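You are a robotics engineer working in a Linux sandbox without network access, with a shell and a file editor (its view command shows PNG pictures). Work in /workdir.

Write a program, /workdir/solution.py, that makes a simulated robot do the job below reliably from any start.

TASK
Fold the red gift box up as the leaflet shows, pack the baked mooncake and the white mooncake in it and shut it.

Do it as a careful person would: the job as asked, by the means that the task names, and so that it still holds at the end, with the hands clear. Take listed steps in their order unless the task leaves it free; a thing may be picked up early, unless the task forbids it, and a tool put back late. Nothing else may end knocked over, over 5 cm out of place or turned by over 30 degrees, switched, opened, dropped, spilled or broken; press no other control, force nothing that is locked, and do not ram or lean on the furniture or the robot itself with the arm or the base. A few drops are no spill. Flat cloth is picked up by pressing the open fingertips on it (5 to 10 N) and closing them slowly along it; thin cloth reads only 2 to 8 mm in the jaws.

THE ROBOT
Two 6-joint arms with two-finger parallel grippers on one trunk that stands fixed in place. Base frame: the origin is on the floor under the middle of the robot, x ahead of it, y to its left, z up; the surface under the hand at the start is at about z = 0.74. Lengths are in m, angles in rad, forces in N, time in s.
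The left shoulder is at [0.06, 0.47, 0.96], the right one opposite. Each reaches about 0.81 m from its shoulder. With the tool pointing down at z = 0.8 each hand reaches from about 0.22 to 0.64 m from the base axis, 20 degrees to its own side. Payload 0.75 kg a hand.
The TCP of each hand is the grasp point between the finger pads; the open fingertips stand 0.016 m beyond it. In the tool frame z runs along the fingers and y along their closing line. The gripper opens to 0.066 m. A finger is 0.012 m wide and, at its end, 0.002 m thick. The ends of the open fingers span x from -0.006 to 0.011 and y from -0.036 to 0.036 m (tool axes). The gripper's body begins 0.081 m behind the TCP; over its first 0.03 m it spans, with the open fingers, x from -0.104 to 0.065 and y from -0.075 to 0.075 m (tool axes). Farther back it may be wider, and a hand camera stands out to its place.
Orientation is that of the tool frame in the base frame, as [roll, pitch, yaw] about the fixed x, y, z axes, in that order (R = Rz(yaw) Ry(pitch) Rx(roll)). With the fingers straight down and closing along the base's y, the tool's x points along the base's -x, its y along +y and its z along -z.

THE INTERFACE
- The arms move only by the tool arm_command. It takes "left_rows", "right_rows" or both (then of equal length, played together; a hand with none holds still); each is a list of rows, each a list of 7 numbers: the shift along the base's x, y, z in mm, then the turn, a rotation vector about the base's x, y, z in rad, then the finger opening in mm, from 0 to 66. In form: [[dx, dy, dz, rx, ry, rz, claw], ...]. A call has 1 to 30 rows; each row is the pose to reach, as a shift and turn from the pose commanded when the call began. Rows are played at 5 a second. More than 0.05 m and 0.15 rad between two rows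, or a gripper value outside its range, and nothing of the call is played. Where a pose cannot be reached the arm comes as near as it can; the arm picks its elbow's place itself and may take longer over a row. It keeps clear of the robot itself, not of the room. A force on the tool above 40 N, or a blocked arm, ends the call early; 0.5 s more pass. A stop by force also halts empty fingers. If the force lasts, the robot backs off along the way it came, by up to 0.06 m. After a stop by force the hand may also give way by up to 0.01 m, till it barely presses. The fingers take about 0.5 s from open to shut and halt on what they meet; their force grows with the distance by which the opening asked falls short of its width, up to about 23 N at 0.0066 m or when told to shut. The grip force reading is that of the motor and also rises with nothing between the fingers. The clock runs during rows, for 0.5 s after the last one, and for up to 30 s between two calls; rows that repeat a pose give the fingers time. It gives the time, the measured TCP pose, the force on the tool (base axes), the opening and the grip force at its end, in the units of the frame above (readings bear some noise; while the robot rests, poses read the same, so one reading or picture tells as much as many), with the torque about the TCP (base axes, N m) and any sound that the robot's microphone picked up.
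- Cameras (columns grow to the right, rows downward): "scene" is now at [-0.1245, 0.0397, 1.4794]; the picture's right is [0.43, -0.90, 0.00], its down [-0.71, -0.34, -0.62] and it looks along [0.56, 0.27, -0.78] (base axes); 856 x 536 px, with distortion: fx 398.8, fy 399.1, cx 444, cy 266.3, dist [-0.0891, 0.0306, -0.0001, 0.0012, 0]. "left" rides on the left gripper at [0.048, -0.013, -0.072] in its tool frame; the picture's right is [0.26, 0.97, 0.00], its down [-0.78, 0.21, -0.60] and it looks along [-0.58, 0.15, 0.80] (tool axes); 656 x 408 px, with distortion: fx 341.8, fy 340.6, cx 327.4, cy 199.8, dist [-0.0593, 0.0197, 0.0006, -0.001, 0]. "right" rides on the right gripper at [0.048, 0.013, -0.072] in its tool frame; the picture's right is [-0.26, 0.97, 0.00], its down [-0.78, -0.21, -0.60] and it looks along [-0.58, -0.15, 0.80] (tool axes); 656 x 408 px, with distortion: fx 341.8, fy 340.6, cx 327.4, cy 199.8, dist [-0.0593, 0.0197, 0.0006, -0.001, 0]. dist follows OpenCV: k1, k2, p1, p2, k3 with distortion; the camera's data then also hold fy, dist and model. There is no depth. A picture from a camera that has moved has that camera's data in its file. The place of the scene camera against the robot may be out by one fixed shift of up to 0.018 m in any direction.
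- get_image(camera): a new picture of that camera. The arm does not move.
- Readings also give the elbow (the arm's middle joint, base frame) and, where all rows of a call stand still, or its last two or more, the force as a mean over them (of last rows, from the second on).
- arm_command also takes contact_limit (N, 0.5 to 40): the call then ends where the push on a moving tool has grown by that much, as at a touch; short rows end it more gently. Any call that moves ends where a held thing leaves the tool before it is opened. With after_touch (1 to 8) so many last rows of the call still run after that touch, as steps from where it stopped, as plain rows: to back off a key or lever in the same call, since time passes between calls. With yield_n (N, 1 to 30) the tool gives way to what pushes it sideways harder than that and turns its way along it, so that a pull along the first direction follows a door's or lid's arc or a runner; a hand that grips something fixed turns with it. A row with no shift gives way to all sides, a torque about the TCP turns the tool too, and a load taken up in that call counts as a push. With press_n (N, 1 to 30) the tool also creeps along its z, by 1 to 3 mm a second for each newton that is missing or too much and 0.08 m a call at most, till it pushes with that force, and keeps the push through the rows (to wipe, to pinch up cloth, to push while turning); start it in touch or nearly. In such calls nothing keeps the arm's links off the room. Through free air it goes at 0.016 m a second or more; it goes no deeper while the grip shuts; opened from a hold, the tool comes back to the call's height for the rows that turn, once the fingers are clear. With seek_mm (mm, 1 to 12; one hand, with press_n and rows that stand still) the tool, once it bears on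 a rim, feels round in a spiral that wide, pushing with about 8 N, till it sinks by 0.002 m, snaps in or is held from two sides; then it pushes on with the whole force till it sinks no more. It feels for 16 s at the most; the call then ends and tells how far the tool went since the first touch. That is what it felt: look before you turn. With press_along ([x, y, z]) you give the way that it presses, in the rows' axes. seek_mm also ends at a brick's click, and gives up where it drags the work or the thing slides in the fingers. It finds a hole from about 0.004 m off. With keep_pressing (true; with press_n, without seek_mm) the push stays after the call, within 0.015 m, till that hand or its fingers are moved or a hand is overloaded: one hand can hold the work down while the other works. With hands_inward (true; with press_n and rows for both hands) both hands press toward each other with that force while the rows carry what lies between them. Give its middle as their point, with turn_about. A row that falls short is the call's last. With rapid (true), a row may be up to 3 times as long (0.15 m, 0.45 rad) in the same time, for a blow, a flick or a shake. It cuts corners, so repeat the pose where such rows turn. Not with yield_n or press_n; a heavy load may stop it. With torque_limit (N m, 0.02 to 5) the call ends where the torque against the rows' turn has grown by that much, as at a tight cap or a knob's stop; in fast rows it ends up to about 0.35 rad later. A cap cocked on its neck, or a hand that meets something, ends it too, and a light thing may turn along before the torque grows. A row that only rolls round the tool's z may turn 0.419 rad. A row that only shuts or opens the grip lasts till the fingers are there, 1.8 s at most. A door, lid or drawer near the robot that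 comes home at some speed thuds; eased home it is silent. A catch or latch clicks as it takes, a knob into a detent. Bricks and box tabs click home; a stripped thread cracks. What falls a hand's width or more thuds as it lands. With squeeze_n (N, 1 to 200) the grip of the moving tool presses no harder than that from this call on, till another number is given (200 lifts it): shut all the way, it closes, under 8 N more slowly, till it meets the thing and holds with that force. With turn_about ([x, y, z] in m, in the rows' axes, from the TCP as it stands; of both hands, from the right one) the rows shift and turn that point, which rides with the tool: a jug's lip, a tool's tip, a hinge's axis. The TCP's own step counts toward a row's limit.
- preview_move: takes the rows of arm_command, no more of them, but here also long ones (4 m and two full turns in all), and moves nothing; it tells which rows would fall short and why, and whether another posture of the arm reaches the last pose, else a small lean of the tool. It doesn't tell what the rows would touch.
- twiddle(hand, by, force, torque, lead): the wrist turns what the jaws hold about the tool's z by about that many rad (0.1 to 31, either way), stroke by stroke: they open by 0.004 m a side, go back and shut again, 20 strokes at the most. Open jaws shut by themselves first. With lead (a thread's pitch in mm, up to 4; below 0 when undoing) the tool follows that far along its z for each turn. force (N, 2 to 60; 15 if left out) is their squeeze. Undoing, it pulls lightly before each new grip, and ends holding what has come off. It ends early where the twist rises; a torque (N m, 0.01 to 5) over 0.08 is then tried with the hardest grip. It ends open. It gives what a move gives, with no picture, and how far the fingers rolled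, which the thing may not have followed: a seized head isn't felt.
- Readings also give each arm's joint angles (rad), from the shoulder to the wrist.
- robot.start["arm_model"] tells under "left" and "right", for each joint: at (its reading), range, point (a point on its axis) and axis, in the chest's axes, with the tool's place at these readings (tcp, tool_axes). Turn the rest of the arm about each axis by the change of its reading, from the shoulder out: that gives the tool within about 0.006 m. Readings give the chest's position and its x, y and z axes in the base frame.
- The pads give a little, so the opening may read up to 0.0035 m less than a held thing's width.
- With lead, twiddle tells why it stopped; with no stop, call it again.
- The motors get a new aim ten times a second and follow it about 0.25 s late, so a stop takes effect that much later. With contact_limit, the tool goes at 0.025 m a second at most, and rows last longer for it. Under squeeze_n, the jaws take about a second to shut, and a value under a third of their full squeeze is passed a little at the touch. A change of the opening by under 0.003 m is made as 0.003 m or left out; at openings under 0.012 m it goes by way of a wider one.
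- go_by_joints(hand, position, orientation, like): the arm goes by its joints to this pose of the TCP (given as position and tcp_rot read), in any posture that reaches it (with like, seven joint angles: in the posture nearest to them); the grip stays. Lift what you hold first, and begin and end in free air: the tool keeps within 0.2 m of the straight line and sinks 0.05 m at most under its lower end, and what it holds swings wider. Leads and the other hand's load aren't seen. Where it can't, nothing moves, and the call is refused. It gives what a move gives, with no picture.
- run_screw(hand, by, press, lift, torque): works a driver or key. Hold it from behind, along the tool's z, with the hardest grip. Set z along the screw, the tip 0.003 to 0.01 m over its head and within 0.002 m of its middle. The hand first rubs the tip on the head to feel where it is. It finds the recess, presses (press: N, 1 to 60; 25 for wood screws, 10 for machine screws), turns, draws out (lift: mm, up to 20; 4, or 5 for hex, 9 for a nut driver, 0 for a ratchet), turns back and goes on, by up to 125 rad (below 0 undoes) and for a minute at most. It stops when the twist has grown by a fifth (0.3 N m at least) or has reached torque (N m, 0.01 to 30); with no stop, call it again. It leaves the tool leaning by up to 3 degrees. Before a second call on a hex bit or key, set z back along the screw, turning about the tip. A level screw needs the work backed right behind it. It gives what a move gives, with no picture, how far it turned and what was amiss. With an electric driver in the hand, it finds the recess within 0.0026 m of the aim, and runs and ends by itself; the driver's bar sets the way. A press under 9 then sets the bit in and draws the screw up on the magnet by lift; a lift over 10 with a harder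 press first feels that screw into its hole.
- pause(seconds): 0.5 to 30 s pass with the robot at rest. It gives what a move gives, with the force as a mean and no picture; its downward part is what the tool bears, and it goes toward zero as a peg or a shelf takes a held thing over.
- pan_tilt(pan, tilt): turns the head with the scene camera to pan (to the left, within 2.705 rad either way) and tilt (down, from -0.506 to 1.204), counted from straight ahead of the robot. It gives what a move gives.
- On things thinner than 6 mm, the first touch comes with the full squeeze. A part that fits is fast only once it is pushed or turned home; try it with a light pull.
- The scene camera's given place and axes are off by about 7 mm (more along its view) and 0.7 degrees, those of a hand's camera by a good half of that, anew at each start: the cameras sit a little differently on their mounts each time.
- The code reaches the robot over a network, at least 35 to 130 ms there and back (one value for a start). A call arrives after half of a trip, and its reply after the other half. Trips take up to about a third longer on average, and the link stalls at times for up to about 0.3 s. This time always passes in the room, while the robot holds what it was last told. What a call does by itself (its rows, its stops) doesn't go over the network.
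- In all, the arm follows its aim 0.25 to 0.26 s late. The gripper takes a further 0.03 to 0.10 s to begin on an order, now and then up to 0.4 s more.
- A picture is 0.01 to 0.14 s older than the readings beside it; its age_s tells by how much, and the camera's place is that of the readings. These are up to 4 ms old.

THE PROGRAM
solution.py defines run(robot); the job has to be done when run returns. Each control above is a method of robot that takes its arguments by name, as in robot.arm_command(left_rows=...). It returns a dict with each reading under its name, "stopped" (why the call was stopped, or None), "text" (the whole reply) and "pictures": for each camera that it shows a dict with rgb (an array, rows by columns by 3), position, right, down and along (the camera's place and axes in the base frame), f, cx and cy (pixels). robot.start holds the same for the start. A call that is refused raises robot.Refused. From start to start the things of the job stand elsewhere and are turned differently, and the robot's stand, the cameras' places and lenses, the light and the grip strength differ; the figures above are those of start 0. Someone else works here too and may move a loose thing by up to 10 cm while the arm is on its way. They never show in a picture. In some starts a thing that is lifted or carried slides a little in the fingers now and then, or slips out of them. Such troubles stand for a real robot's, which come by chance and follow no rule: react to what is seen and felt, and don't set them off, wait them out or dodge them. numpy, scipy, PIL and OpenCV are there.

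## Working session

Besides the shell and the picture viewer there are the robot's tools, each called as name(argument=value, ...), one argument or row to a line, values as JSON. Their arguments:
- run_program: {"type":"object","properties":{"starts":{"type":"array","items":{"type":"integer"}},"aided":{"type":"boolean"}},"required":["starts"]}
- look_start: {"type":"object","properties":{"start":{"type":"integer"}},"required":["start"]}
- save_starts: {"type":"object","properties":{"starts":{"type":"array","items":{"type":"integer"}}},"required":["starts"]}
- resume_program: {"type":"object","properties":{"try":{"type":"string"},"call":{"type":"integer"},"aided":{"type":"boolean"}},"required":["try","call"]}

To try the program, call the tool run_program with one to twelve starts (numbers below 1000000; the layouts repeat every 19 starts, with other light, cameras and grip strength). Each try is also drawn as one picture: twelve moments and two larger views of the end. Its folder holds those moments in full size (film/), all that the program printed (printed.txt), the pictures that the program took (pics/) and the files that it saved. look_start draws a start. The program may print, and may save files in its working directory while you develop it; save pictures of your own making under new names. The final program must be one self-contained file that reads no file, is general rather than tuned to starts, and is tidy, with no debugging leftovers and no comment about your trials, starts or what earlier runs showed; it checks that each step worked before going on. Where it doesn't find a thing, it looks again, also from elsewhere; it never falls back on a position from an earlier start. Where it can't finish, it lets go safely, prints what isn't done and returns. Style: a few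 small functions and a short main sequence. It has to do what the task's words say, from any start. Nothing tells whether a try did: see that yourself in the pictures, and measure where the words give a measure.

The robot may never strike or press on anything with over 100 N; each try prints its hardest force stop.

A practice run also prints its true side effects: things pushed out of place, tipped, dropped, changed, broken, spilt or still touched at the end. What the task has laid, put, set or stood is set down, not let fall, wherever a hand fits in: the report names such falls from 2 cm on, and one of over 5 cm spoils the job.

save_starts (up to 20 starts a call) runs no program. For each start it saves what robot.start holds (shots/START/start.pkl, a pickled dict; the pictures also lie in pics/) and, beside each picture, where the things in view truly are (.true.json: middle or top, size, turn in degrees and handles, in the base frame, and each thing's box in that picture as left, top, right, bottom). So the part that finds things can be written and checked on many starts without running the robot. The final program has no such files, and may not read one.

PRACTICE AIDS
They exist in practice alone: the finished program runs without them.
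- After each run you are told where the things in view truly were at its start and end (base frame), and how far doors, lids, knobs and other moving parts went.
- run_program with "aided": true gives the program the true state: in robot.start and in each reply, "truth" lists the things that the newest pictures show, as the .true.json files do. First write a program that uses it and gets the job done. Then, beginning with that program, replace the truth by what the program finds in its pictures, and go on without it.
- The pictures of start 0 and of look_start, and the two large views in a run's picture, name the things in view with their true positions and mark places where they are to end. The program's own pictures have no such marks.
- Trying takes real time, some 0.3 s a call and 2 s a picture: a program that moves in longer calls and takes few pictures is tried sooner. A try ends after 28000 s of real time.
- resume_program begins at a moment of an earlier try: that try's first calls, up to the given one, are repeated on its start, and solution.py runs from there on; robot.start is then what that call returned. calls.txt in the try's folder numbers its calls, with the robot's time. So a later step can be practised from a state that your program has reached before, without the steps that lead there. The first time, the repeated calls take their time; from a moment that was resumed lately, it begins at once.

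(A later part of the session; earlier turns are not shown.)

```bash
cd /workdir/dev; cat geom.py box.py arm.py
```

```text
from itertools import product
from types import SimpleNamespace

import cv2
import numpy as np
import scipy.linalg
from scipy.spatial import cKDTree
from scipy.spatial.transform import Rotation

X, Y, Z = np.eye(3)
TABLE = 740.0                      # all lengths are in mm


def unit(v):
    v = np.asarray(v, float)
    return v / np.linalg.norm(v)


def rot(axis, degrees):
    return cv2.Rodrigues(unit(axis) * np.radians(degrees))[0]


def rotvec(R):
    return Rotation.from_matrix(R).as_rotvec()


def frame(R=np.eye(3), p=(0, 0, 0)):
    T = np.eye(4)
    T[:3, :3], T[:3, 3] = R, p
    return T


def about(point, R):
    return frame(R, point - R @ point)


def nudge(point, step):
    """A shift step[:3] with a turn step[3:] about the point."""
    return frame(p=step[:3]) @ about(point, cv2.Rodrigues(np.array(step[3:], float))[0])


def apply(T, points):
    return np.asarray(points, float) @ T[:3, :3].T + T[:3, 3]


inv = np.linalg.inv

# ---------------------------------------------------------------- the box
# Box frame: origin on the table under the middle of the bottom, y toward the lid.
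CARD = 2.9


def mirrored(half):
    return half + [(-x, y) for x, y in reversed(half)]


def make_panels():
    """name: (parent, point on the hinge, direction away from the hinge, outline), lying flat."""
    panels = {
        'bottom': (None, (0, 0), (0, 1), mirrored([(81.5, -51.6), (81.5, 51.6)])),
        'front': ('bottom', (0, -51.6), (0, -1), mirrored([(82.7, -102.8), (82.7, -56), (81, -51.6)])),
        'top': ('front', (0, -102.8), (0, -1), mirrored([(78.5, -109.6), (78.5, -102.8)])),
        'inner': ('top', (0, -109.6), (0, -1), mirrored(
            [(27.5, -157.8), (30, -160.8), (60, -160.8), (62.5, -157.8), (76.2, -157.8), (78.5, -109.6)])),
        'back': ('bottom', (0, 51.6), (0, 1), mirrored([(80.9, 51.6), (80.9, 102.6)])),
        'lid': ('back', (0, 102.6), (0, 1), mirrored([(76.9, 102.6), (76.9, 195.6)])),
        'flap': ('lid', (0, 195.6), (0, 1), mirrored([(71.5, 195.6), (60, 237.7)])),
    }
    for s, mark in ((1, '+'), (-1, '-')):
        for name, parent, hinge, away, outline in (
                ('side', 'bottom', (81.5, 0), (1, 0), [(81.5, -48.2), (132, -48.2), (132, 48.2), (81.5, 48.2)]),
                ('fear', 'side' + mark, (106, -48.2), (0, -1),
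                 [(84.3, -48.2), (84.3, -107.3), (120, -107.3), (130.2, -87), (130.2, -48.2)]),
                ('bear', 'side' + mark, (106, 48.2), (0, 1),
                 [(130.2, 48.2), (130.2, 87), (119.5, 106.4), (84, 106.4), (84, 48.2)]),
                ('wing', 'lid', (76.9, 150), (1, 0),
                 [(76.9, 108.5), (84, 109.5), (92, 115), (101, 124), (108, 135), (119, 157), (119, 172), (76.9, 189.5)])):
            panels[name + mark] = (parent, (s * hinge[0], hinge[1]), (s * away[0], away[1]),
                                   [(s * x, y) for x, y in outline][::s])
    return panels


PANELS = make_panels()
SLOTS = [[(s * x, y) for x, y in ((26, -47.2), (26, -42.3), (63, -42.3), (63, -47.2))][::s] for s in (1, -1)]


def fold(angles):
    """The frame of each panel in the box frame, at these hinge angles."""
    frames = {}
    for name, (parent, hinge, away, _) in PANELS.items():
        turn = rot(np.cross((*away, 0), Z), angles.get(name, 0))
        frames[name] = frames.get(parent, np.eye(4)) @ about(np.array((*hinge, CARD / 2)), turn)
    return frames


def make_outline():
    """Points along all edges: panel, place, outward normal, and the crease on which each lies."""
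    rows = []
    for name, (_, _, _, outline) in PANELS.items():
        for loop in [outline] + (SLOTS if name == 'bottom' else []):
            for a, b in zip(np.array(loop), np.roll(loop, -1, 0)):
                count = int(np.linalg.norm(b - a) / 3)
                normal = np.cross((*unit(b - a), 0), Z) if count else None
                for point in np.linspace(a, b, count + 2)[1:-1]:
                    crease = [n for n, (parent, hinge, away, _) in PANELS.items() if parent and name in (n, parent)
                              and abs(np.dot(point - hinge, away)) < 0.1]
                    rows.append((name, (*point, CARD / 2), normal, crease[0] if crease else ''))
    return [np.array(column) for column in zip(*rows)]


def make_chart():
    """Which panel covers each square millimetre of the flat blank."""
    chart = np.full((500, 500), -1, np.int32)
    for i, (_, _, _, outline) in enumerate(PANELS.values()):
        cv2.fillPoly(chart, [np.int32(np.round(outline)) + 250], i)
    return chart


OUTLINE, CHART = make_outline(), make_chart()


def hidden(points, eye, frames):
    """Which of these points (box frame) lie behind a panel."""
    behind = np.zeros(len(points), bool)
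    for i, T in enumerate(frames.values()):
        p, e = apply(inv(T), points) - Z * CARD / 2, apply(inv(T), eye) - Z * CARD / 2
        share = p[:, 2] / (p[:, 2] - e[2] + 1e-9)
        hit = np.clip(p + share[:, None] * (e - p) + 250.5, 0, 499).astype(int)
        behind |= (share > 0) & (share < 1) & (abs(p[:, 2]) > 0.2) & (CHART[hit[:, 1], hit[:, 0]] == i)
    return behind


def visible_edges(eye, angles):
    """The edge points seen from the eye: their panels, places and normals in the panels' own frames."""
    names, points, normals, creases = OUTLINE
    frames, points = fold(angles), points.copy()
    for name, T in frames.items():
        points[names == name, 2] += CARD / 2 * np.sign(apply(inv(T), eye)[2] - CARD / 2)
    bent = np.array([not c or angles.get(c, 0) > 40 for c in creases])
    keep = bent & ~hidden(carry(frames, names, points), eye, frames)
    return names[keep], points[keep], normals[keep]


def carry(frames, names, points):
    placed = np.empty_like(points)
    for name, T in frames.items():
        placed[names == name] = apply(T, points[names == name])
    return placed

# ---------------------------------------------------------------- the arms
SHOULDER = {'left': np.array([60., 470, 960]), 'right': np.array([60., -470, 960])}
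UPPER, FOREARM, HAND = np.array([59.55, 0, 300]), 300.0, 199.8
PLAY = np.array([4.8, 10.4, 7.8, 2, 2, 4]) / 1000          # rad that friction holds each joint back
GIVE = np.array([4, 2.6, 2.65, 11, 7, 20]) / 1000          # rad that it gives for each N m
DOWN = np.diag([-1., 1, -1])
TIP = np.array([3.7, 0, 16.3])                             # between the fingertips, in the tool's frame


class Trouble(Exception):
    """A step did not go as planned."""


def spin(axis, angle):
    return cv2.Rodrigues(axis * angle)[0]


def chain(side, q):
    """The tool's frame, and a point on each joint's axis and that axis."""
    waist = spin(Z, q[0])
    upper = waist @ spin(Y, q[1])
    fore = upper @ spin(Y, q[2])
    rolled = fore @ spin(Z, q[3])
    tool = rolled @ spin(Y, q[4]) @ spin(Z, q[5])
    shoulder = SHOULDER[side]
    elbow = shoulder + upper @ UPPER
    wrist = elbow + fore[:, 2] * FOREARM
    return (frame(tool, wrist + tool[:, 2] * HAND), np.array([shoulder, shoulder, elbow, wrist, wrist, wrist]),
            np.array([Z, waist[:, 1], waist[:, 1], fore[:, 2], rolled[:, 1], tool[:, 2]]))


def joints(side, T):
    """The joint angles that put the tool there."""
    x, y, z = T[:3, 3] - T[:3, 2] * HAND - SHOULDER[side]
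    upper, offset, out = np.linalg.norm(UPPER), np.arctan2(UPPER[0], UPPER[2]), np.hypot(x, y)
    bend = np.arccos(np.clip((out ** 2 + z ** 2 - upper ** 2 - FOREARM ** 2) / (2 * upper * FOREARM), -1, 1))
    q = [np.arctan2(y, x), np.arctan2(out, z) - np.arctan2(FOREARM * np.sin(bend), upper + FOREARM * np.cos(bend))
         - offset, bend + offset]
    M = (spin(Z, q[0]) @ spin(Y, q[1] + q[2])).T @ T[:3, :3]
    return np.array(q + [np.arctan2(M[1, 2], M[0, 2]), np.arccos(np.clip(M[2, 2], -1, 1)), np.arctan2(M[2, 1], -M[2, 0])])


def strain(side, T):
    """How near this pose takes the arm to its limits; from 1 on it is out of bounds."""
    _, shoulder, elbow, roll, pitch, turn = np.degrees(joints(side, T))
    return max((95 - elbow) / 55, (elbow - 120) / 40, (shoulder - 30) / 36, (abs(roll) - 70) / 60,
               (45 - pitch) / 30, (pitch - 90) / 30, (abs(turn) - 120) / 45, 0)


def give(side, q, push):
    """How far the joints give under the arm's own weight and while the fingertips push with this force."""
    tool, points, axes = chain(side, q)
    torque = np.zeros(6)
    for force, place, count in ((-7.8 * Z, points[1:3].mean(0), 2), (-7.8 * Z, points[2:4].mean(0), 3),
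                                (-8.8 * Z, apply(tool, (-10, 0, -110)), 6), (-push, apply(tool, TIP), 6)):
        torque[:count] += (axes * np.cross(place - points, force / 1000)).sum(1)[:count]
    return GIVE * torque


def between(side, A, B, share):
    """On the straight way from A to B, turned as the joints would turn it."""
    a, b = joints(side, A), joints(side, B)
    turn = rotvec(B[:3, :3] @ A[:3, :3].T)
    direct = np.linalg.norm(turn) < 0.3 and abs(a - b).max() < 1
    R = spin(turn, share) @ A[:3, :3] if direct else chain(side, a + (b - a) * share)[0][:3, :3]
    return frame(R, A[:3, 3] + (B[:3, 3] - A[:3, 3]) * share)


def apart(A, B):
    """Distance and angle (degrees) between two frames."""
    return np.linalg.norm(A[:3, 3] - B[:3, 3]), np.degrees(np.linalg.norm(rotvec(A[:3, :3] @ B[:3, :3].T)))


def wrapped(angle):
    return (angle + np.pi) % (2 * np.pi) - np.pi


class Arm:
    """One arm, driven in true poses: its errors of reading, its sag and its friction are allowed for."""
    MIDDLE = np.array([400, 150, TABLE])

    def __init__(self, robot, side):
        self.robot, self.side = robot, side
        self.signs = np.array([-1, 1, 1, -1, 1, -1]) if side == 'left' else np.ones(6)
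        self.error = np.zeros(12)          # of the six joints; shift and turn of the whole arm
        self.mount = None                  # the tool in the camera's frame
        self.take(robot.start)
        self.command, self.aim, self.gap = self.read, self.read, round(self.opening)
        self.lead, self.trim, self.push = np.zeros(6), np.zeros(3), np.zeros(3)

    def take(self, reply):
        self.read = frame(Rotation.from_euler('xyz', reply[self.side + '_tcp_rot']).as_matrix(),
                          np.array(reply[self.side + '_position']) * 1000)
        self.q = np.delete(reply[self.side + '_joint angles'], 2) * self.signs
        self.q[:3] = joints(self.side, self.read)[:3]
        self.opening = reply[self.side + '_finger_gap'] * 1000
        self.reply = reply

    def pose(self, error=None):
        error = self.error if error is None else error
        return nudge(self.MIDDLE, error[6:]) @ chain(self.side, self.q + error[:6])[0]

    def motors(self, T):
        return joints(self.side, inv(nudge(self.MIDDLE, self.error[6:])) @ T) - self.error[:6]

    def anchor(self, T):
        """Go there by the joints, which also makes the commanded pose known."""
        q = self.motors(T)
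        self.aim, self.lead, self.push = T, np.zeros(6), np.zeros(3)
        self.command = chain(self.side, q - give(self.side, q, self.push))[0]
        self.take(self.robot.go_by_joints(
            hand=self.side, position=(self.command[:3, 3] / 1000).tolist(), like=np.insert(q * self.signs, 2, 0).tolist(),
            orientation=Rotation.from_matrix(self.command[:3, :3]).as_euler('xyz').tolist()))

    def rows(self, steps):
        """Rows for these (pose, opening, push) steps, which become the arm's aim."""
        start, before, rows = self.command, self.motors(self.aim), []
        for self.aim, self.gap, self.push in steps:
            q = self.motors(frame(p=self.trim) @ self.aim)
            self.lead = np.clip(self.lead + 10 * wrapped(self.motors(self.aim) - before), -PLAY, PLAY)
            before = self.motors(self.aim)
            self.command = chain(self.side, q + self.lead - give(self.side, q, self.push))[0]
            rows.append([*map(float, self.command[:3, 3] - start[:3, 3]),
                         *map(float, rotvec(self.command[:3, :3] @ start[:3, :3].T)), float(np.clip(self.gap, 0, 66))])
        return rows

    def steps(self, path, pace):
        """The waypoints (pose[, opening[, push]]) cut into steps of at most pace mm."""
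        steps, (A, a, f) = [], (self.aim, self.gap, self.push)
        for B, b, g in ((*point, None, None)[:3] for point in path):
            b, g = a if b is None else b, np.zeros(3) if g is None else g
            turn = sum(apart(between(self.side, A, B, i / 4), between(self.side, A, B, (i + 1) / 4))[1] for i in range(4))
            count = int(max(apart(A, B)[0] + np.linalg.norm(g - f), turn * max(pace / 6.5, 1.2), abs(b - a) / 2) / pace) + 1
            steps += [(between(self.side, A, B, s), a + (b - a) * s, f + (g - f) * s) for s in np.arange(1, count + 1) / count]
            A, a, f = B, b, g
        return steps

    def follow(self, path, pace=8, **options):
        steps = self.steps(path, pace)
        for i in range(0, len(steps), 30):
            self.take(self.robot.arm_command(**{self.side + '_rows': self.rows(steps[i:i + 30])}, **options))
            if self.reply['stopped'] or 'out of reach' in self.reply['text']:
                self.command, self.aim, self.lead, self.push = self.read, self.pose(), np.zeros(6), np.zeros(3)
                raise Trouble(f"the {self.side} arm stopped short: {self.reply['stopped'] or self.reply['text'][self.reply['text'].find('out of reach'):][:200]}")

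    def go(self, T=None, gap=None, push=None, pace=30, **options):
        self.follow([(self.aim if T is None else T, gap, push)], pace, **options)

    def rise(self, height, gap=None):
        self.go(frame(p=Z * height) @ self.aim, gap, pace=min(30, height / 2))

    def settle(self, within=0.7):
        """In free air: take out what is left between the aim and the pose."""
        for _ in range(4):
            aim, miss = self.aim, self.aim[:3, 3] - self.pose()[:3, 3]
            if not within < np.linalg.norm(miss) < 8:
                break
            self.trim = np.clip(self.trim + 0.4 * miss, -4, 4)
            self.aim = self.pose()
            self.go(aim)


def lean(azimuth, tilt, heading):
    """A hand whose closing line heads that way when upright, leaning back toward the azimuth (all in degrees)."""
    return rot(rot(Z, azimuth) @ Y, tilt) @ rot(Z, heading - 90) @ DOWN


def fingertip(R, point, finger=0, gap=0):
    """The pose with this finger's tip (+1, -1; 0: between both) over the point and its lowest corner at that height."""
    corners = [(x, s * (gap / 2 + y), 0) for x in (-5, 5) for y in (0, 2) for s in ((finger,) if finger else (1, -1))]
    offset = R @ (TIP + Y * finger * gap / 2)
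    offset[2] = ((TIP + corners) @ R[2]).min()
    return frame(R, point - offset)


def block(*spans):
    """Points on a grid that fills these (from, to) spans."""
    axes = [np.linspace(a, b, int(abs(b - a) / 16) + 2) for a, b in spans]
    return np.stack(np.meshgrid(*axes), -1).reshape(-1, 3)


BODY = np.vstack([block((-22, 22), (-75, 75), (-69, -100)), block((45, 65), (-25, 25), (-68, -100)),
                  block((-108, -22), (-22, 22), (-89, -124)), block((-30, 30), (-32, 32), (-115, -215))])
FINGER = np.array([(x, y, TIP[2] - d) for d in np.arange(0, 85, 6) for x in (-1.3 - 0.345 * d, 3.7, 8.75 + 0.2 * d)
                   for y in (0.09 * d, 2 + 0.46 * d)])


def hull(T, gap, pad=0):
    """Points on the hand; its body may be padded."""
    body = BODY + pad * np.sign(BODY - (0, 0, -100))
    return apply(T, np.vstack([body] + [(FINGER + Y * gap / 2) * (1, s, 1) for s in (1, -1)]))
```

```bash
cd /workdir/dev; cat vis.py world.py
```

```text
# ---------------------------------------------------------------- pictures
PIVOT = np.array([0, 0, 100.0])            # near the fingertips, in a hand camera's frame


class View:
    """A picture with its camera, and maps of what is red card and what is dark robot."""

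    def __init__(self, picture):
        self.pose = frame(np.array([picture[k] for k in ('right', 'down', 'along')]).T,
                          np.array(picture['position']) * 1000)
        self.focal = np.array([picture['f'], picture.get('fy', picture['f'])])
        self.middle = np.array([picture['cx'], picture['cy']])
        self.dist = np.array(picture.get('dist', np.zeros(5)))
        self.rgb = cv2.GaussianBlur(np.float32(picture['rgb']), (0, 0), 0.8)
        self.log = np.log(self.rgb + 8)
        r, g, b = self.log.transpose(2, 0, 1)
        self.red = np.clip((r - g - np.maximum(g - b, 0) - 0.28) / 0.2, 0, 1)
        light = self.rgb.max(2)
        dark = (light < 0.5 * np.percentile(light, 97)) & (self.red < 0.3)
        self.dark = np.float32(cv2.morphologyEx(np.uint8(dark), cv2.MORPH_OPEN, np.ones((7, 7))))

    def pixels(self, points):
        """Points in the camera's frame to pixels."""
        depth = np.maximum(points[..., 2], 5)
        x, y = np.clip(points[..., 0] / depth, -2, 2), np.clip(points[..., 1] / depth, -2, 2)
        k1, k2, p1, p2, _ = self.dist
        rr = x * x + y * y
        gain = 1 + k1 * rr + k2 * rr * rr
        return self.middle + self.focal * np.stack([x * gain + 2 * p1 * x * y + p2 * (rr + 2 * x * x),
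                                                    y * gain + 2 * p2 * x * y + p1 * (rr + 2 * y * y)], -1)

    def rays(self, pixels):
        K = np.array([[self.focal[0], 0, self.middle[0]], [0, self.focal[1], self.middle[1]], [0, 0, 1]])
        flat = cv2.undistortPoints(np.float64(pixels).reshape(-1, 1, 2), K, self.dist)[:, 0]
        return np.c_[flat, np.ones(len(flat))]

    def sample(self, image, pixels):
        return cv2.remap(image, np.float32(pixels), None, cv2.INTER_LINEAR, borderMode=cv2.BORDER_REPLICATE)

    def holds(self, pixels, margin=3):
        return ((pixels > margin) & (pixels < np.array(self.red.shape[::-1]) - margin)).all(-1)

    def card_edges(self, pixels, normals, reach):
        """How strongly red card ends at each whole step along the normals, within the reach."""
        line = pixels[:, None] + np.arange(-reach - 4, reach + 5)[None, :, None] * normals[:, None]
        log, red, dark = (self.sample(image, line) for image in (self.log, self.red, self.dark))
        step = np.linalg.norm(log[:, 5:-3] - log[:, 3:-5], axis=2)
        return step * red[:, 2:-6] * (1 - np.maximum(dark[:, 8:], dark[:, 6:-2])) * self.holds(line[:, 4:-4])


def peaks(strength, floor):
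    """For each row the offset of the best peak from the middle, near ones preferred, and whether there is one."""
    reach = strength.shape[1] // 2
    offsets = np.arange(-reach, reach + 1)
    a, b, c = strength[:, :-2], strength[:, 1:-1], strength[:, 2:]
    worth = np.where((b >= a) & (b > c) & (b > floor), np.minimum(b, 0.5), 0) * (1 - 0.7 * abs(offsets[1:-1]) / reach)
    rows, best = np.arange(len(b)), worth.argmax(1)
    a, b, c = a[rows, best], b[rows, best], c[rows, best]
    return offsets[best + 1] + 0.5 * (a - c) / np.minimum(a - 2 * b + c, -1e-6), worth[rows, best] > 0


def image_edges(view, points, tangents, outward):
    """Pixels and outward image normals of edge points given in the camera's frame."""
    pixels = view.pixels(points)
    normals = (view.pixels(points + tangents) - pixels)[:, ::-1] * (1, -1)
    normals *= np.sign(((view.pixels(points + outward) - pixels) * normals).sum(1))[:, None]
    return pixels, normals / (np.linalg.norm(normals, axis=1)[:, None] + 1e-9)


def box_edges(view, box, angles):
    """The box's edges as they should appear; box is its frame in the camera's frame."""
    names, points, normals = visible_edges(inv(box)[:3, 3], angles)
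    frames = {name: box @ T for name, T in fold(angles).items()}
    placed = carry(frames, names, points)
    pixels, across = image_edges(view, placed, carry(frames, names, points + np.cross(normals, Z)) - placed,
                                 carry(frames, names, points + normals) - placed)
    keep = view.holds(pixels) & (placed[:, 2] > 20)
    return names[keep], points[keep], pixels[keep], across[keep]


def fit_box(view, box, spread, angles, free, reaches, seed=0):
    """Move the box (a frame in the camera's frame) and its free hinges onto the picture's edges.

    spread is the covariance of its shift and turn about the fingertips, free the uncertainty of each
    free hinge. Gives that shift and turn, their covariance, the angles, and the share of edges found."""
    scale = scipy.linalg.block_diag(np.linalg.cholesky(spread), np.diag(list(free.values())))

    def state(x):
        x = scale @ x
        return nudge(PIVOT, x[:6]) @ box, {**angles, **{n: angles.get(n, 0) + d for n, d in zip(free, x[6:])}}

    def project(x):
        T, bends = state(x)
        return view.pixels(apply(T, carry(fold(bends), names, points)))

    x = np.random.default_rng(seed).normal(size=len(scale)) * (seed > 0)
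    for reach in reaches:
        names, points, pixels, normals = box_edges(view, *state(x))
        if len(names) < 10:
            return None
        offset, found = peaks(view.card_edges(pixels, normals, reach), 0.08)
        J = np.stack([((project(x + 0.01 * e) - pixels) * normals).sum(1) / 0.01 for e in np.eye(len(x))], 1)
        step, H = robust_step(J, offset, found, x, max(reach / 6, 0.6), 0.15)
        x += step
    good = found & (abs(offset - J @ step) < 1.5)
    clear = view.sample(view.dark, pixels[:, None] + np.array([-4, 0, 4])[:, None] * normals[:, None]).max(1) < 0.1
    spread = scale @ inv(H) @ scale.T
    return SimpleNamespace(step=(scale @ x)[:6], spread=spread[:6, :6], angles=state(x)[1],
                           doubt=dict(zip(free, np.sqrt(np.diag(spread)[6:]))),
                           count=good.sum(), share=good.sum() / max(clear.sum(), 1), box=state(x)[0],
                           info=dict(pixels=pixels, res=offset - J @ step, found=found, names=names))


def finger_edges(gap):
    """Points, tangents and outward directions along the outline of both fingertips (tool frame)."""
    rows = []
    for side in (1, -1):
        a, b, a_up, b_up = (np.array([[8.75, 0.4, 16.85], [-1.3, 0, 15.95], [15, 13.55, -14], [-18.5, 4.6, -34]])
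                            + Y * gap / 2) * (1, side, 1)
        for start, end, outward in ((a, a_up, X), (b, b_up, -X), (a, b, Z)):
            rows += [(point, unit(end - start), outward) for point in np.linspace(start, end, 14)[2:-2]]
    return [np.array(column) for column in zip(*rows)]


def fit_fingers(view, tool, gap):
    """The tool's frame in the camera's frame, from the outline of the fingertips; None if they don't show."""
    points, tangents, outward = finger_edges(gap)
    sigma, x = np.array([4, 4, 5, 0.004, 0.004, 0.004]), np.zeros(6)

    def state(x):
        return nudge(np.zeros(3), x * sigma) @ tool

    for reach in (45, 45, 30, 15, 8, 4, 3):
        T = state(x)
        pixels, normals = image_edges(view, apply(T, points), tangents @ T[:3, :3].T, outward @ T[:3, :3].T)
        line = pixels[:, None] + np.arange(-reach - 4, reach + 5)[None, :, None] * normals[:, None]
        light, dark = view.sample(view.rgb.max(2), line), view.sample(view.dark, line)
        offset, found = peaks((light[:, 5:-3] - light[:, 3:-5]) / 200 * dark[:, :-8] * (1 - dark[:, 8:]), 0.08)
        J = np.stack([((view.pixels(apply(state(x + 0.01 * e), points)) - pixels) * normals).sum(1) / 0.01
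                      for e in np.eye(6)], 1)
        step = robust_step(J, offset, found, x, max(reach / 5, 0.5))[0]
        x += step
    return state(x) if (found & (abs(offset - J @ step) < 1)).mean() > 0.85 else None


def robust_step(J, offset, found, x, scale, worth=1.0):
    """A least-squares step that shrugs off false matches; x is in units of its own uncertainty."""
    step = np.zeros(len(x))
    for _ in range(8):
        weight = worth * found / (scale ** 2 + (offset - J @ step) ** 2)
        H = J.T @ (J * weight[:, None]) + np.eye(len(x))
        step = np.linalg.solve(H, J.T @ (weight * offset) - x)
    return step, H

# ---------------------------------------------------------------- what is known
CAKE_RADIUS, CAKE_HEIGHT = 27.5, 31.0
PLATFORM = (182, 872)                      # the robot's own platform lies nearer and lower than this


class World:
    """The arms and the box, with one joint estimate of the arms' errors and the box's place."""
    ARM_SPREAD = np.r_[np.radians([0.8, 0.8, 0.8, 2.5, 3, 4]), 7, 7, 7, np.radians([0.4, 0.4, 0.4])]
    JITTER = np.r_[[0.45] * 3, [0.002] * 3]

    def __init__(self, robot):
        self.robot = robot
        self.arms = self.left, self.right = Arm(robot, 'left'), Arm(robot, 'right')
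        self.state = np.zeros(27)
        self.left.error, self.right.error, self.place = self.state[:12], self.state[12:24], self.state[24:]
        self.spread = np.diag(np.r_[self.ARM_SPREAD, self.ARM_SPREAD, 0, 0, 0] ** 2)
        self.angles = {name: 0.0 for name in PANELS}
        self.doubt = {}                    # of the hinges that have been bent, in degrees
        self.cakes, self.edge = [], None

    def other(self, arm):
        return self.right if arm is self.left else self.left

    def box(self, place=None):
        x, y, yaw = self.place if place is None else place
        return frame(spin(Z, yaw), (x, y, TABLE))

    def panel(self, name):
        return self.box() @ fold(self.angles)[name]

    def hinge(self, name):
        """A frame on this hinge: x leads away from it in the parent's plane, z is the parent's inward normal."""
        parent, point, away, _ = PANELS[name]
        return self.panel(parent) @ frame(np.array([(*away, 0), np.cross(Z, (*away, 0)), Z]).T, (*point, CARD / 2))

    def loosen(self, shift, turn):
        """The box may have moved by about so many mm and degrees."""
        self.spread[24:, 24:] += np.diag([shift, shift, np.radians(turn)]) ** 2

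    def expect(self, name, angle, doubt):
        self.angles[name], self.doubt[name] = angle, doubt

    def view(self, arm):
        view = View(self.robot.get_image(camera=arm.side)['pictures'][arm.side])
        if arm.mount is None:
            arm.mount = fit_fingers(view, inv(view.pose) @ arm.read, arm.opening)
        return view

    def look(self, arm, view=None):
        """Update the estimate from a picture of the box by this hand's camera. False if it doesn't fit."""
        view = view or self.view(arm)
        if arm.mount is None:
            return False
        part = slice(0, 12) if arm is self.left else slice(12, 24)

        def seen(state):
            return arm.mount @ inv(arm.pose(state[part])) @ self.box(state[24:])

        box, G = seen(self.state), np.zeros((6, 27))
        for i in range(27):
            change = seen(self.state + 1e-4 * np.eye(27)[i]) @ inv(box)
            G[:, i] = np.r_[apply(change, PIVOT) - PIVOT, rotvec(change[:3, :3])] / 1e-4
        spread = G @ self.spread @ G.T + np.diag(self.JITTER ** 2)
        wide = np.sqrt(np.trace(spread[:3, :3])) > 6 or max(self.doubt.values(), default=0) > 6
        fit = None
        for seed in range(12):
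            new = fit_box(view, box, spread, self.angles, self.doubt, (40, 40) * int(wide) + (24, 14, 8, 5, 3, 3), seed)
            if new and (fit is None or new.count > fit.count):
                fit = new
            if fit and fit.share > 0.85 - 0.02 * seed:
                break
        DEBUG(self, arm, view, box, fit)
        if fit is None or fit.count < 40 or fit.share < 0.6:
            return False
        gain = self.spread @ G.T @ inv(spread)
        self.state += gain @ fit.step
        self.spread -= gain @ (spread - fit.spread) @ gain.T
        self.angles, self.doubt = fit.angles, {name: max(doubt, 2) for name, doubt in fit.doubt.items()}
        return True

    def obstacles(self, spare=()):
        """Points on the cakes and on the raised panels, except the spared ones."""
        names = np.array(list(PANELS))[CHART[SURFACE[:, 1] + 250, SURFACE[:, 0] + 250]]
        card = apply(self.box(), carry(fold(self.angles), names, SURFACE + Z * CARD / 2))
        return np.vstack([card[(card[:, 2] > TABLE + 8) & ~np.isin(names, spare)], np.zeros((1, 3))]
                         + [cake + CAKE for cake in self.cakes])

    def cost(self, arm, poses, obstacles):
        """How awkward these (pose, opening) pairs are for the arm; from 1 on they cannot be used."""
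        costs = [strain(arm.side, pose[0]) for pose in poses]
        if max(costs) >= 1:
            return max(costs) + 10
        for T, gap, *_ in poses:
            x, y, z = (points := hull(T, gap)).T
            room = min(obstacles.query(points, distance_upper_bound=20)[0].min(), z[:len(BODY)].min() - TABLE,
                       np.maximum(x - PLATFORM[0], z - PLATFORM[1]).min() + 4, self.beyond(points).min())
            costs.append(max(16 - room, 0) / 12)
        return max(costs) + 0.1 * np.mean(costs) - 0.1

    def beyond(self, points):
        """How far these points keep from what stands around the free part of the table."""
        x, y, z = points.T
        return np.minimum(np.max([self.edge + 310 + np.minimum(0.5 * (z - TABLE), 70) - x, y - 120, z - 1020], 0),
                          np.max([self.edge + 170 - x, 430 - y, z - 1020], 0))

    def rank(self, options, obstacles):
        """The usable ones of these moves, the least awkward first."""
        tree = cKDTree(obstacles)
        moves = [SimpleNamespace(**{**vars(move), 'cost': self.cost(move.arm, sample(move.path), tree)}) for move in options]
        return sorted((move for move in moves if move.cost < 1), key=lambda move: move.cost + move.penalty)

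    def travel(self, arm, T, gap=None, spare=()):
        """Take the hand there by a way that keeps clear of everything."""
        gap, other = arm.gap if gap is None else gap, self.other(arm)
        obstacles = cKDTree(np.vstack([self.obstacles(spare), hull(other.aim, other.gap, 6)]))

        def lifted(A, height):
            return frame(p=Z * max(TABLE + height - A[2, 3], 0)) @ A

        def awkward(way):
            poses = [(between(arm.side, A, B, share), max(gap, arm.gap)) for A, B in zip([arm.aim] + way, way)
                     for share in np.linspace(0, 1, 3 + int(apart(A, B)[0] / 20 + apart(A, B)[1] / 10))[1:-1]]
            return self.cost(arm, poses, obstacles)

        ways = [[T]] + [[lifted(arm.aim, height), *via, lifted(T, height), T]
                        for via in ([], [REST[arm.side]]) for height in (90, 130, 180, 250)]
        enough = max(0.6, self.cost(arm, [(arm.aim, arm.gap), (T, gap)], obstacles) + 0.05)
        way = next((way for way in ways if awkward(way) < enough), None) or min(ways, key=awkward)
        arm.follow([(A, gap) for A in way], 40)


def sample(path):
    return path[::len(path) // 5 + 1] + path[-1:] * (len(path) > 1)


SURFACE = np.array([(x, y, 0) for x in range(-132, 133, 6) for y in range(-160, 240, 6) if CHART[y + 250, x + 250] >= 0])
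CAKE = np.array([(r * np.cos(a), r * np.sin(a), z) for a in np.arange(0, 6.28, 0.3)
                 for r, z in ((CAKE_RADIUS, 8), (CAKE_RADIUS, 19), (CAKE_RADIUS, CAKE_HEIGHT), (13, CAKE_HEIGHT))])
REST = {'left': frame(lean(0, 0, 60), (290, 370, 930)), 'right': frame(lean(0, 0, 120), (290, -270, 930))}
```

```bash
cd /workdir/dev; cat steps.py x2.py dbg.py e22.py fake.py
```

```text
# ---------------------------------------------------------------- folding
def bearing(vector):
    return np.degrees(np.arctan2(vector[1], vector[0]))


def raised(T, height):
    return frame(p=Z * height) @ T


def Move(arm, path, penalty=0.0, **details):
    return SimpleNamespace(arm=arm, path=path, penalty=penalty, **details)


def holds(world, arm, spots):
    """Ways of pressing the card on the table at one of these spots."""
    moves = []
    for rank, spot in enumerate(spots):
        point = apply(world.box(), (*spot, CARD))
        home = bearing(SHOULDER[arm.side] - point)
        for azimuth, tilt in product(home + np.array([-50, -25, 0, 25, 50]), (15, 30, 40, 47)):
            moves.append(Move(arm, [(fingertip(lean(azimuth, tilt, azimuth + 90), point), 0)], 0.05 * rank))
    return moves


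def pair(world, moves, spots, spare, what):
    """The best of these moves together with a way for the other hand to hold the box."""
    obstacles, pairs = world.obstacles(), []
    usable = {arm: world.rank(holds(world, world.other(arm), spots), obstacles) for arm in world.arms}
    for move in world.rank([move for move in moves if usable[move.arm]], world.obstacles(spare))[:30]:
        if pairs and move.cost + move.penalty > pairs[0][0]:
            break
        swept = np.vstack([hull(T, gap, 6) for T, gap, *_ in move.path[::2]])
        for holder in world.rank(usable[move.arm], np.vstack([obstacles, swept]))[:1]:
            pairs.append((move.cost + move.penalty + 0.7 * holder.cost ** 2 + holder.penalty, move, holder))
            pairs.sort(key=lambda pair: pair[0])
    if not pairs:
        raise Trouble(f'no room to {what}')
    NOTE(what, *pairs[0][1:])
    return pairs[0][1:]


def hold(world, move, force=15):
    T = move.path[0][0]
    world.travel(move.arm, raised(T, 20), 0)
    move.arm.follow([(T,), (T, 0, -Z * force)], 7)
    world.loosen(2, 1)


def arc(hinge, length, R, finger, along, start, end):
    """The way of a finger that lifts a flap by its edge and then pushes it over by its face."""
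    face = hinge[:3, :3].T @ R @ (0, finger * 0.09, -1)
    face = unit(face * (1, 0, 1))
    bite, path = np.clip(length * np.sin(np.radians(start)) - 1, 0, 12), []
    for angle in np.linspace(start, end, int((end - start) / 8) + 2):
        out, up = rot(-Y, angle) @ X, rot(-Y, angle) @ Z
        bite = max(bite, np.interp(angle, (45, 75), (0, 12)))
        point = length * out - CARD / 2 * up + along * Y - bite * (face if face[0] < out[0] else out)
        push = 5 * up * min(angle - start, 15) / 15 - out * np.interp(angle, (30, 70), (9, 0))
        gap = np.interp(angle, (95, 140), (66, 24))
        path.append((fingertip(R, apply(hinge, point), finger, gap), gap, hinge[:3, :3] @ push))
    return path


def sweeps(world, name, length, alongs, end):
    hinge, moves = world.hinge(name), []
    out, side = hinge[:3, 0], hinge[:3, 1]
    for arm, along, tilt, slant, finger in product(world.arms, alongs, (5, 15, 25, 35), range(-40, 41, 10), (1, -1)):
        R = rot(side, tilt) @ rot(out, slant) @ lean(0, 0, bearing(finger * out))
        if strain(arm.side, fingertip(R, hinge[:3, 3])) < 1.2:
            moves.append(Move(arm, arc(hinge, length, R, finger, along, 0, end), abs(tilt - 22) / 60 + abs(slant) / 150,
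                              how=(R, finger, along)))
    return moves


def sweep(world, arm, name, length, how, end, wait=0):
    hinge, start = world.hinge(name), max(world.angles[name], 0)
    path = arc(hinge, length, *how, start, end)
    outside = frame(p=hinge[:3, 0] * 7) @ path[0][0]
    arm.follow([(raised(frame(p=hinge[:3, 0] * 7) @ outside, 20), 66), (raised(outside, 3),)], 20)
    arm.settle()
    arm.follow([(outside, 66, -Z * 2 * (start < 3)), (path[0][0], 66, -Z * 2 * (start < 3)), path[0]], 4)
    rep(world, arm, ' bite', how[1])
    arm.follow(path, 6)
    rep(world, arm, ' end', how[1])
    if wait:
        arm.robot.pause(seconds=wait)
    rest = 0.54 * (end - 9)
    back = arc(hinge, length, *how, rest - 8, end)[::-1]
    arm.follow([(raised(frame(p=hinge[:3, 0] * 12 * i / len(back)) @ T, 0), gap) for i, (T, gap, _) in enumerate(back)], 15)
    arm.rise(40, 66)
    world.expect(name, rest, 8)
    world.loosen(2, 1)
def toward(arm,p):
    d=SHOULDER[arm.side]-p; return np.degrees(np.arctan2(d[1],d[0]))
def calib(w,arm):
    c=w.box()[:3,3]; az=toward(arm,c); n=rot(Z,az)@X
    first=True
    for r,dz,daz,tilt,roll in ((20,200,0,5,0),(40,130,60,25,50),(30,110,-60,25,-40),(20,90,0,0,100),(40,80,0,0,-100),(30,70,0,10,0)):
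        for extra in range(0,200,5):
            R=rot(rot(Z,az)@Y,min(extra,40-tilt))@lean(az+daz,tilt,az-90+roll); T=frame(R,c+n*(r+max(0,extra-40)*2)+Z*dz)
            if strain(arm.side,T)<0.8: break
        if first: arm.anchor(T); first=False
        else: arm.go(T)
        w.look(arm); arm.aim=arm.pose()
        d=abs(joints(arm.side,arm.read)-arm.q).max()
        if d>0.01: print('joint mismatch',d)
    print(arm.side,np.degrees(arm.error[:6]),arm.error[6:9],w.place[:2],np.degrees(w.place[2]))
import pickle
np.set_printoptions(precision=1,suppress=True,linewidth=200)
NAMES={'front wall':'front','wall top':'top','inner wall':'inner','back wall':'back','lid':'lid','lid flap':'flap'}
for a_,b_ in (('right','+'),('left','-')):
    NAMES.update({a_+' side':'side'+b_,a_+' front ear':'fear'+b_,a_+' back ear':'bear'+b_,a_+' lid wing':'wing'+b_})
def truth(o):
    t={x['name'].replace('red gift box','').strip():x for x in o.get('truth') or []}
    return {NAMES[k]:v['now'] for k,v in t.items() if 'now' in v and k in NAMES}, t.get('')
def astr(a): return ' '.join(f'{k}={v:.0f}' for k,v in sorted(a.items()) if abs(v)>1.5)
def tstr(o):
    a,b=truth(o)
    return astr(a)+(f" box {np.array(b['centre'])*1000} {b['yaw']:.0f} t{b['tilt']}" if b else '')
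NPIC=[0]
def DEBUG(w,arm,view,box,fit):
    NPIC[0]+=1
    if fit is None: print('look',NPIC[0],'none'); return
    if fit.share<0.8: print('look',NPIC[0],arm.side[0],'n',fit.count,'share %.2f'%fit.share,'step',fit.step[:3],np.degrees(fit.step[3:]),astr(fit.angles))
    cv2.imwrite(f'look{NPIC[0]:03d}.jpg',draw(view,fit.box,fit.angles,fit.info,1,str(NPIC[0]))[...,::-1])
def tip(side,gap): return np.array([3.7,side*gap/2,16.3])
def rep(w,arm,tag='',s=1):
    B=inv(w.box()); T=B@arm.pose(); A=B@arm.aim
    print(tag,arm.side[0],'tip',apply(T,tip(s,arm.opening)),'err',T[:3,3]-A[:3,3],'gap %.0f'%arm.opening,'F',np.array(arm.reply[arm.side+'_wrist_force']),'|',tstr(arm.reply))
def save(w,name='w.pkl'):
    pickle.dump(({k:v for k,v in w.__dict__.items() if k not in('robot','left','right','place','arms')},[{k:v for k,v in a.__dict__.items() if k not in('robot','reply','error')} for a in (w.left,w.right)]),open(name,'wb'))
def load(robot,path):
    w=World(robot); d,arms=pickle.load(open(path,'rb')); w.state[:]=d.pop('state'); w.__dict__.update(d)
    for a,d in zip((w.left,w.right),arms): a.__dict__.update(d)
    return w
def start_from_truth(robot):
    w=World(robot); b=truth(robot.start)[1]
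    w.place[:]=b['centre'][0]*1000,b['centre'][1]*1000,np.radians(b['yaw']); w.loosen(3,1)
    return w
def NOTE(what,*moves):
    t='  plan '+what
    for m in moves:
        R=m.path[0][0][:3,:3]
        t+=' | %s cost %.2f tilt %.0f az %.0f cam %.0f'%(m.arm.side[0],m.cost,np.degrees(np.arccos(-R[2,2])),np.degrees(np.arctan2(-R[1,2],-R[0,2])),np.degrees(np.arctan2(R[1,0],R[0,0])))
    print(t)
EDGES=[230,320,185,250,305,185,250,300,290,250,265,245,285,300,270,300,305,255,295]
def run(robot):
    w=load(robot,'/workdir/runs/032_start16/w.pkl'); a=w.left; b=w.right
    w.edge=305; w.cakes=[np.array([414,-90,740.]),np.array([461,-220,740.])]
    a.go(REST['left'])
    calib(w,b); b.go(REST['right'])
    L=50.5
    hold(w,Move(b,[(fingertip(lean(-92,40,-2),apply(w.box(),(0,-36,CARD))),0)]),20)
    for name,al,sls in (('side-',-30,(0,20)),('side+',30,(-20,-30))):
     for sl in sls:
      first=True
      for t,N,press,ff in ((4,8,1.5,2),(4,8,1.5,0),(4,12,1.5,2),(10,8,1.5,2),(10,12,1.5,2),(4,8,0.3,2),(4,5,1.5,2)):
        H=w.hinge(name); out,side=H[:3,0],H[:3,1]
        s=min((1,-1),key=lambda s:strain('left',fingertip(rot(side,t)@rot(out,sl)@lean(0,0,bearing(s*out)),H[:3,3])))
        R=rot(side,t)@rot(out,sl)@lean(0,0,bearing(s*out))
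        def P(th,dr=0,dz=0):
            o,u=rot(-Y,th)@X,rot(-Y,th)@Z
            return fingertip(R,apply(w.hinge(name),(L+dr)*o-CARD/2*u+al*Y+Z*dz),s,66)
        if first: w.travel(a,P(0,8,35),66); first=False; print(name,sl,s,'strain %.1f'%strain('left',P(0)),round(cKDTree(hull(b.aim,0)).query(hull(P(0),66))[0].min()))
        else: a.go(P(0,8,35))
        w.loosen(2,1); w.look(a)
        a.go(P(0,4,3),pace=15); a.settle()
        a.follow([(P(0,3),66,-Z*press),(P(0),66,-Z*press-out*2),(P(0),66,-Z*press-out*N)],3)
        def st():
            T=inv(w.hinge(name))@a.pose(); p=apply(T,tip(s,66)); return ' (%.1f %.1f|%.1f)'%(p[0],p[2]+1.45,truth(a.reply)[0].get(name,-9))
        line=st()
        a.follow([(P(th),66,-out*N+Z*ff*min(th,6)/6) for th in (3,6,10,13)],4); line+=st()
        a.go(P(5,10,3),pace=10)
        print(t,N,press,ff,line)
"""A kinematic stand-in for the robot, for checking plans offline."""
import pickle,sys,numpy as np,time
sys.path.insert(0,'/workdir'); import solution as S
from scipy.spatial.transform import Rotation
class Fake:
    Refused=RuntimeError
    def __init__(s,start=16):
        s.start=pickle.load(open(f'/workdir/shots/{start}/start.pkl','rb')); s.r=dict(s.start); s.t=0; s.n=0
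    def sync(s,w):
        s.w=w
    def out(s,side,T,gap=None):
        q=S.joints(side,T); q=q+S.give(side,q,np.zeros(3)); T=S.chain(side,q)[0]
        s.r[side+'_position']=list(T[:3,3]/1000); s.r[side+'_tcp_rot']=list(Rotation.from_matrix(T[:3,:3]).as_euler('xyz'))
        s.r[side+'_joint angles']=np.insert(q*(np.array([-1,1,1,-1,1,-1]) if side=='left' else 1),2,0)
        if gap is not None: s.r[side+'_finger_gap']=gap/1000
        s.n+=1; return dict(s.r)
    def go_by_joints(s,hand,position,orientation,like=None):
        s.t+=3; return s.out(hand,S.frame(Rotation.from_euler('xyz',orientation).as_matrix(),np.array(position)*1000))
    def arm_command(s,left_rows=None,right_rows=None,**o):
        for side,rows in (('left',left_rows),('right',right_rows)):
            if rows:
                p=np.zeros(7)
                for r in rows:
                    assert np.linalg.norm(np.array(r[:3])-p[:3])<50,(r,p)
                    assert (Rotation.from_rotvec(r[3:6])*Rotation.from_rotvec(p[3:6]).inv()).magnitude()<0.15,(r,p)
                    p=np.array(r)
                s.t+=len(rows)*0.2+0.6; res=s.out(side,getattr(s.w,side).command,rows[-1][6])
        return res
    def pause(s,seconds): s.t+=seconds; return dict(s.r)
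def offline(start=16):
    f=Fake(start); init=S.World.__init__
    def new(self,robot): init(self,robot); robot.sync(self)
    S.World.__init__=new
    def look(self,arm,*a,**k): f.n+=1; self.doubt={k:2 for k in self.doubt}; return True
    S.World.look=look; S.save=lambda *a:None
    return f
if __name__=='__main__':
    f=offline(); t=time.time(); S.run(f); print('sim',f.t,'calls',f.n,'cpu',time.time()-t)
```

```bash
cd /workdir; cat dev/e23.py; for r in 034 035 036 037; do echo == $r; tail -40 runs/${r}_start16/printed.txt; done; tail -30 solution.py
```

```text
import re
def run(robot):
    w=World(robot); a=w.left; b=w.right
    rng=np.random.default_rng(0); log=[]
    for k in range(6):
        az=-130+rng.uniform(-30,30)
        B=frame(lean(az,rng.uniform(15,35),az+90+(0,0,90,0,-90,40)[k]),(330,40,850))
        a.anchor(frame(DOWN,(330,400,900))); b.anchor(B); b.go(gap=(0,0,0,66,66,0)[k])
        for j in range(30):
            for _ in range(100):
                R=lean(rng.uniform(0,200),rng.uniform(0,35),rng.uniform(0,360)); p=np.array([330,40,850])+rng.normal(size=3)*(25,10,20)
                d=rot(Z,rng.uniform(10,150))@X
                if max(strain('left',frame(R,p+d*s)) for s in (0,100,220))<0.9: break
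            gap=float(rng.choice([0,66]))
            def row(s):
                return [*(p+d*s-a.command[:3,3]).tolist(),*rotvec(R@a.command[:3,:3].T).tolist(),gap]
            ss=list(range(230,-2,-8))
            t=robot.preview_move(left_rows=[row(s) for s in ss])['text']
            m=re.search(r'row (\d+): ([^;]*); short by ([\d.]+)',t)
            if m: log.append((b.command,b.read,b.gap,frame(R,p+d*ss[int(m[1])-1]),d,gap,m[2],float(m[3]),int(m[1])))
            if k==0 and j<2: print(t[:400])
    pickle.dump(log,open('log.pkl','wb'))
== 034
right [-0.1 -0.3  0.3  1.4 -1.7  0.4] [-2.  -0.2 -1.3] [431.5 155.8] -0.4950614820445438
Traceback (most recent call last):
  File "solution.py", line 803, in run
    h=w.rank(holds(w,b,[(10,-30)]),w.obstacles())[0]; hold(w,h,22)
      ~~~~~~~~~~~~~~~~~~~~~~~~~~~~~~~~~~~~~~~~~~~^^^
IndexError: list index out of range
== 035
right [ 0.  -0.2  0.4  0.5 -2.1  1.5] [-2.5 -0.3 -0.2] [431.4 155.8] -0.6982449061739394
Traceback (most recent call last):
  File "solution.py", line 815, in run
    a.go(P(0,6,4),pace=15); a.settle()
    ~~~~^^^^^^^^^^^^^^^^^^
  File "solution.py", line 450, in go
    self.follow([(self.aim if T is None else T, gap, push)], pace, **options)
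    ~~~~~~~~~~~^^^^^^^^^^^^^^^^^^^^^^^^^^^^^^^^^^^^^^^^^^^^^^^^^^^^^^^^^^^^^^
  File "solution.py", line 447, in follow
    raise Trouble(f"the {self.side} arm stopped short: {self.reply['stopped'] or self.reply['text'][:300]}")
<run_path>.Trouble: the left arm stopped short: time_s: 230.1
left_position: [0.3077, 0.1646, 0.7931]
left_tcp_rot: [2.717, 0.066, 1.635]
left_wrist_force: [-0.3, -2.0, 2.4]
left_ft_torque: [0.07, 0.01, 0.0]
left_finger_gap: 0.0655
left_gripper_force: 0.1
left_joint angles: [1.066, 0.374, 0.0, 2.14, -0.782, 0.515, 0.243]
left_elbow: [0.14, 0.3259
== 036
left hand would fall short: row 28, 29 (row 28: the arm would meet the other arm; short by 0.008 m and 0.0 rad; no clear posture reaches the last pose from here; it does with the tool turned by [-0.105, -0.244, 0.0] rad about the base axes)
left hand would fall short: row 1, 2, 3, 4, 5, 6, 7, 8, 19, 20, 21, 22, 23, 24, 25, 26, 27, 28, 29 (row 1: the arm would meet the robot's body; short by 0.061 m and 0.576 rad; no clear posture reaches the last pose from here; it does with the tool turned by [-0.524, 0.052, 0.0] rad about the base axes)
== 037
right [-0.  -0.2  0.3  0.8 -2.1  1.2] [-2.4 -0.7 -0.6] [431.5 155.8] -0.6074702092714689
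25 3 9 2  (48.7 -0.2|0.0) (48.5 -0.1|-0.0) (43.6 8.5|0.7) (43.4 12.7|0.7) (42.8 17.0|0.7) 0.7)
   gap to other 60 172.0
5 3 9 2  (50.1 -1.2|0.7) (50.2 -1.2|0.7) (49.4 2.8|4.5) (48.6 7.7|9.6) (48.6 10.8|12.8) 0.0)
   gap to other 45 180.0
5 3 9 6  (50.8 -3.0|0.0) (51.6 -2.9|0.0) (48.7 3.6|3.9) (47.3 9.1|0.1) (41.4 14.7|0.1) 0.1)
   gap to other 44 180.0
5 3 15 6  (53.5 -3.0|0.1) (52.8 -2.9|0.1) (53.2 -1.8|0.1) (36.5 14.0|0.6) (36.2 16.8|0.6) 0.6)
   gap to other 44 180.0
Traceback (most recent call last):
  File "solution.py", line 817, in run
    a.follow([(P(0,6),66,-Z*press),(P(0),66,-Z*press),(P(0),66,-Z*press-out*N)],4)
    ~~~~~~~~^^^^^^^^^^^^^^^^^^^^^^^^^^^^^^^^^^^^^^^^^^^^^^^^^^^^^^^^^^^^^^^^^^^^^^
  File "solution.py", line 447, in follow
    raise Trouble(f"the {self.side} arm stopped short: {self.reply['stopped'] or self.reply['text'][self.reply['text'].find('out of reach'):][:200]}")
<run_path>.Trouble: the left arm stopped short: stopped in row 7 (left hand): the force on the tool passed its limit at 40 N (the readings are from after the stop); the commanded pose is now the measured one
        if d>0.01: print('joint mismatch',d)
    print(arm.side,np.degrees(arm.error[:6]),arm.error[6:9],w.place[:2],np.degrees(w.place[2]))
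def run(robot):
    w=load(robot,'/workdir/runs/032_start16/w.pkl'); a=w.left; b=w.right
    w.edge=305; w.cakes=[np.array([414,-90,740.]),np.array([461,-220,740.])]
    a.go(REST['left'])
    calib(w,b); b.go(REST['right'])
    L=50.5
    hold(w,Move(b,[(fingertip(lean(-92,40,-2),apply(w.box(),(0,-36,CARD))),0)]),20)
    for name,al,sls in (('side-',-30,(0,20)),('side+',30,(-20,-30))):
     for sl in sls:
      first=True
      for t,N,press,ff in ((4,8,1.5,2),(4,8,1.5,0),(4,12,1.5,2),(10,8,1.5,2),(10,12,1.5,2),(4,8,0.3,2),(4,5,1.5,2)):
        H=w.hinge(name); out,side=H[:3,0],H[:3,1]
        s=min((1,-1),key=lambda s:strain('left',fingertip(rot(side,t)@rot(out,sl)@lean(0,0,bearing(s*out)),H[:3,3])))
        R=rot(side,t)@rot(out,sl)@lean(0,0,bearing(s*out))
        def P(th,dr=0,dz=0):
            o,u=rot(-Y,th)@X,rot(-Y,th)@Z
            return fingertip(R,apply(w.hinge(name),(L+dr)*o-CARD/2*u+al*Y+Z*dz),s,66)
        if first: w.travel(a,P(0,8,35),66); first=False; print(name,sl,s,'strain %.1f'%strain('left',P(0)),round(cKDTree(hull(b.aim,0)).query(hull(P(0),66))[0].min()))
        else: a.go(P(0,8,35))
        w.loosen(2,1); w.look(a)
        a.go(P(0,4,3),pace=15); a.settle()
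        a.follow([(P(0,3),66,-Z*press),(P(0),66,-Z*press-out*2),(P(0),66,-Z*press-out*N)],3)
        def st():
            T=inv(w.hinge(name))@a.pose(); p=apply(T,tip(s,66)); return ' (%.1f %.1f|%.1f)'%(p[0],p[2]+1.45,truth(a.reply)[0].get(name,-9))
        line=st()
        a.follow([(P(th),66,-out*N+Z*ff*min(th,6)/6) for th in (3,6,10,13)],4); line+=st()
        a.go(P(5,10,3),pace=10)
        print(t,N,press,ff,line)
```

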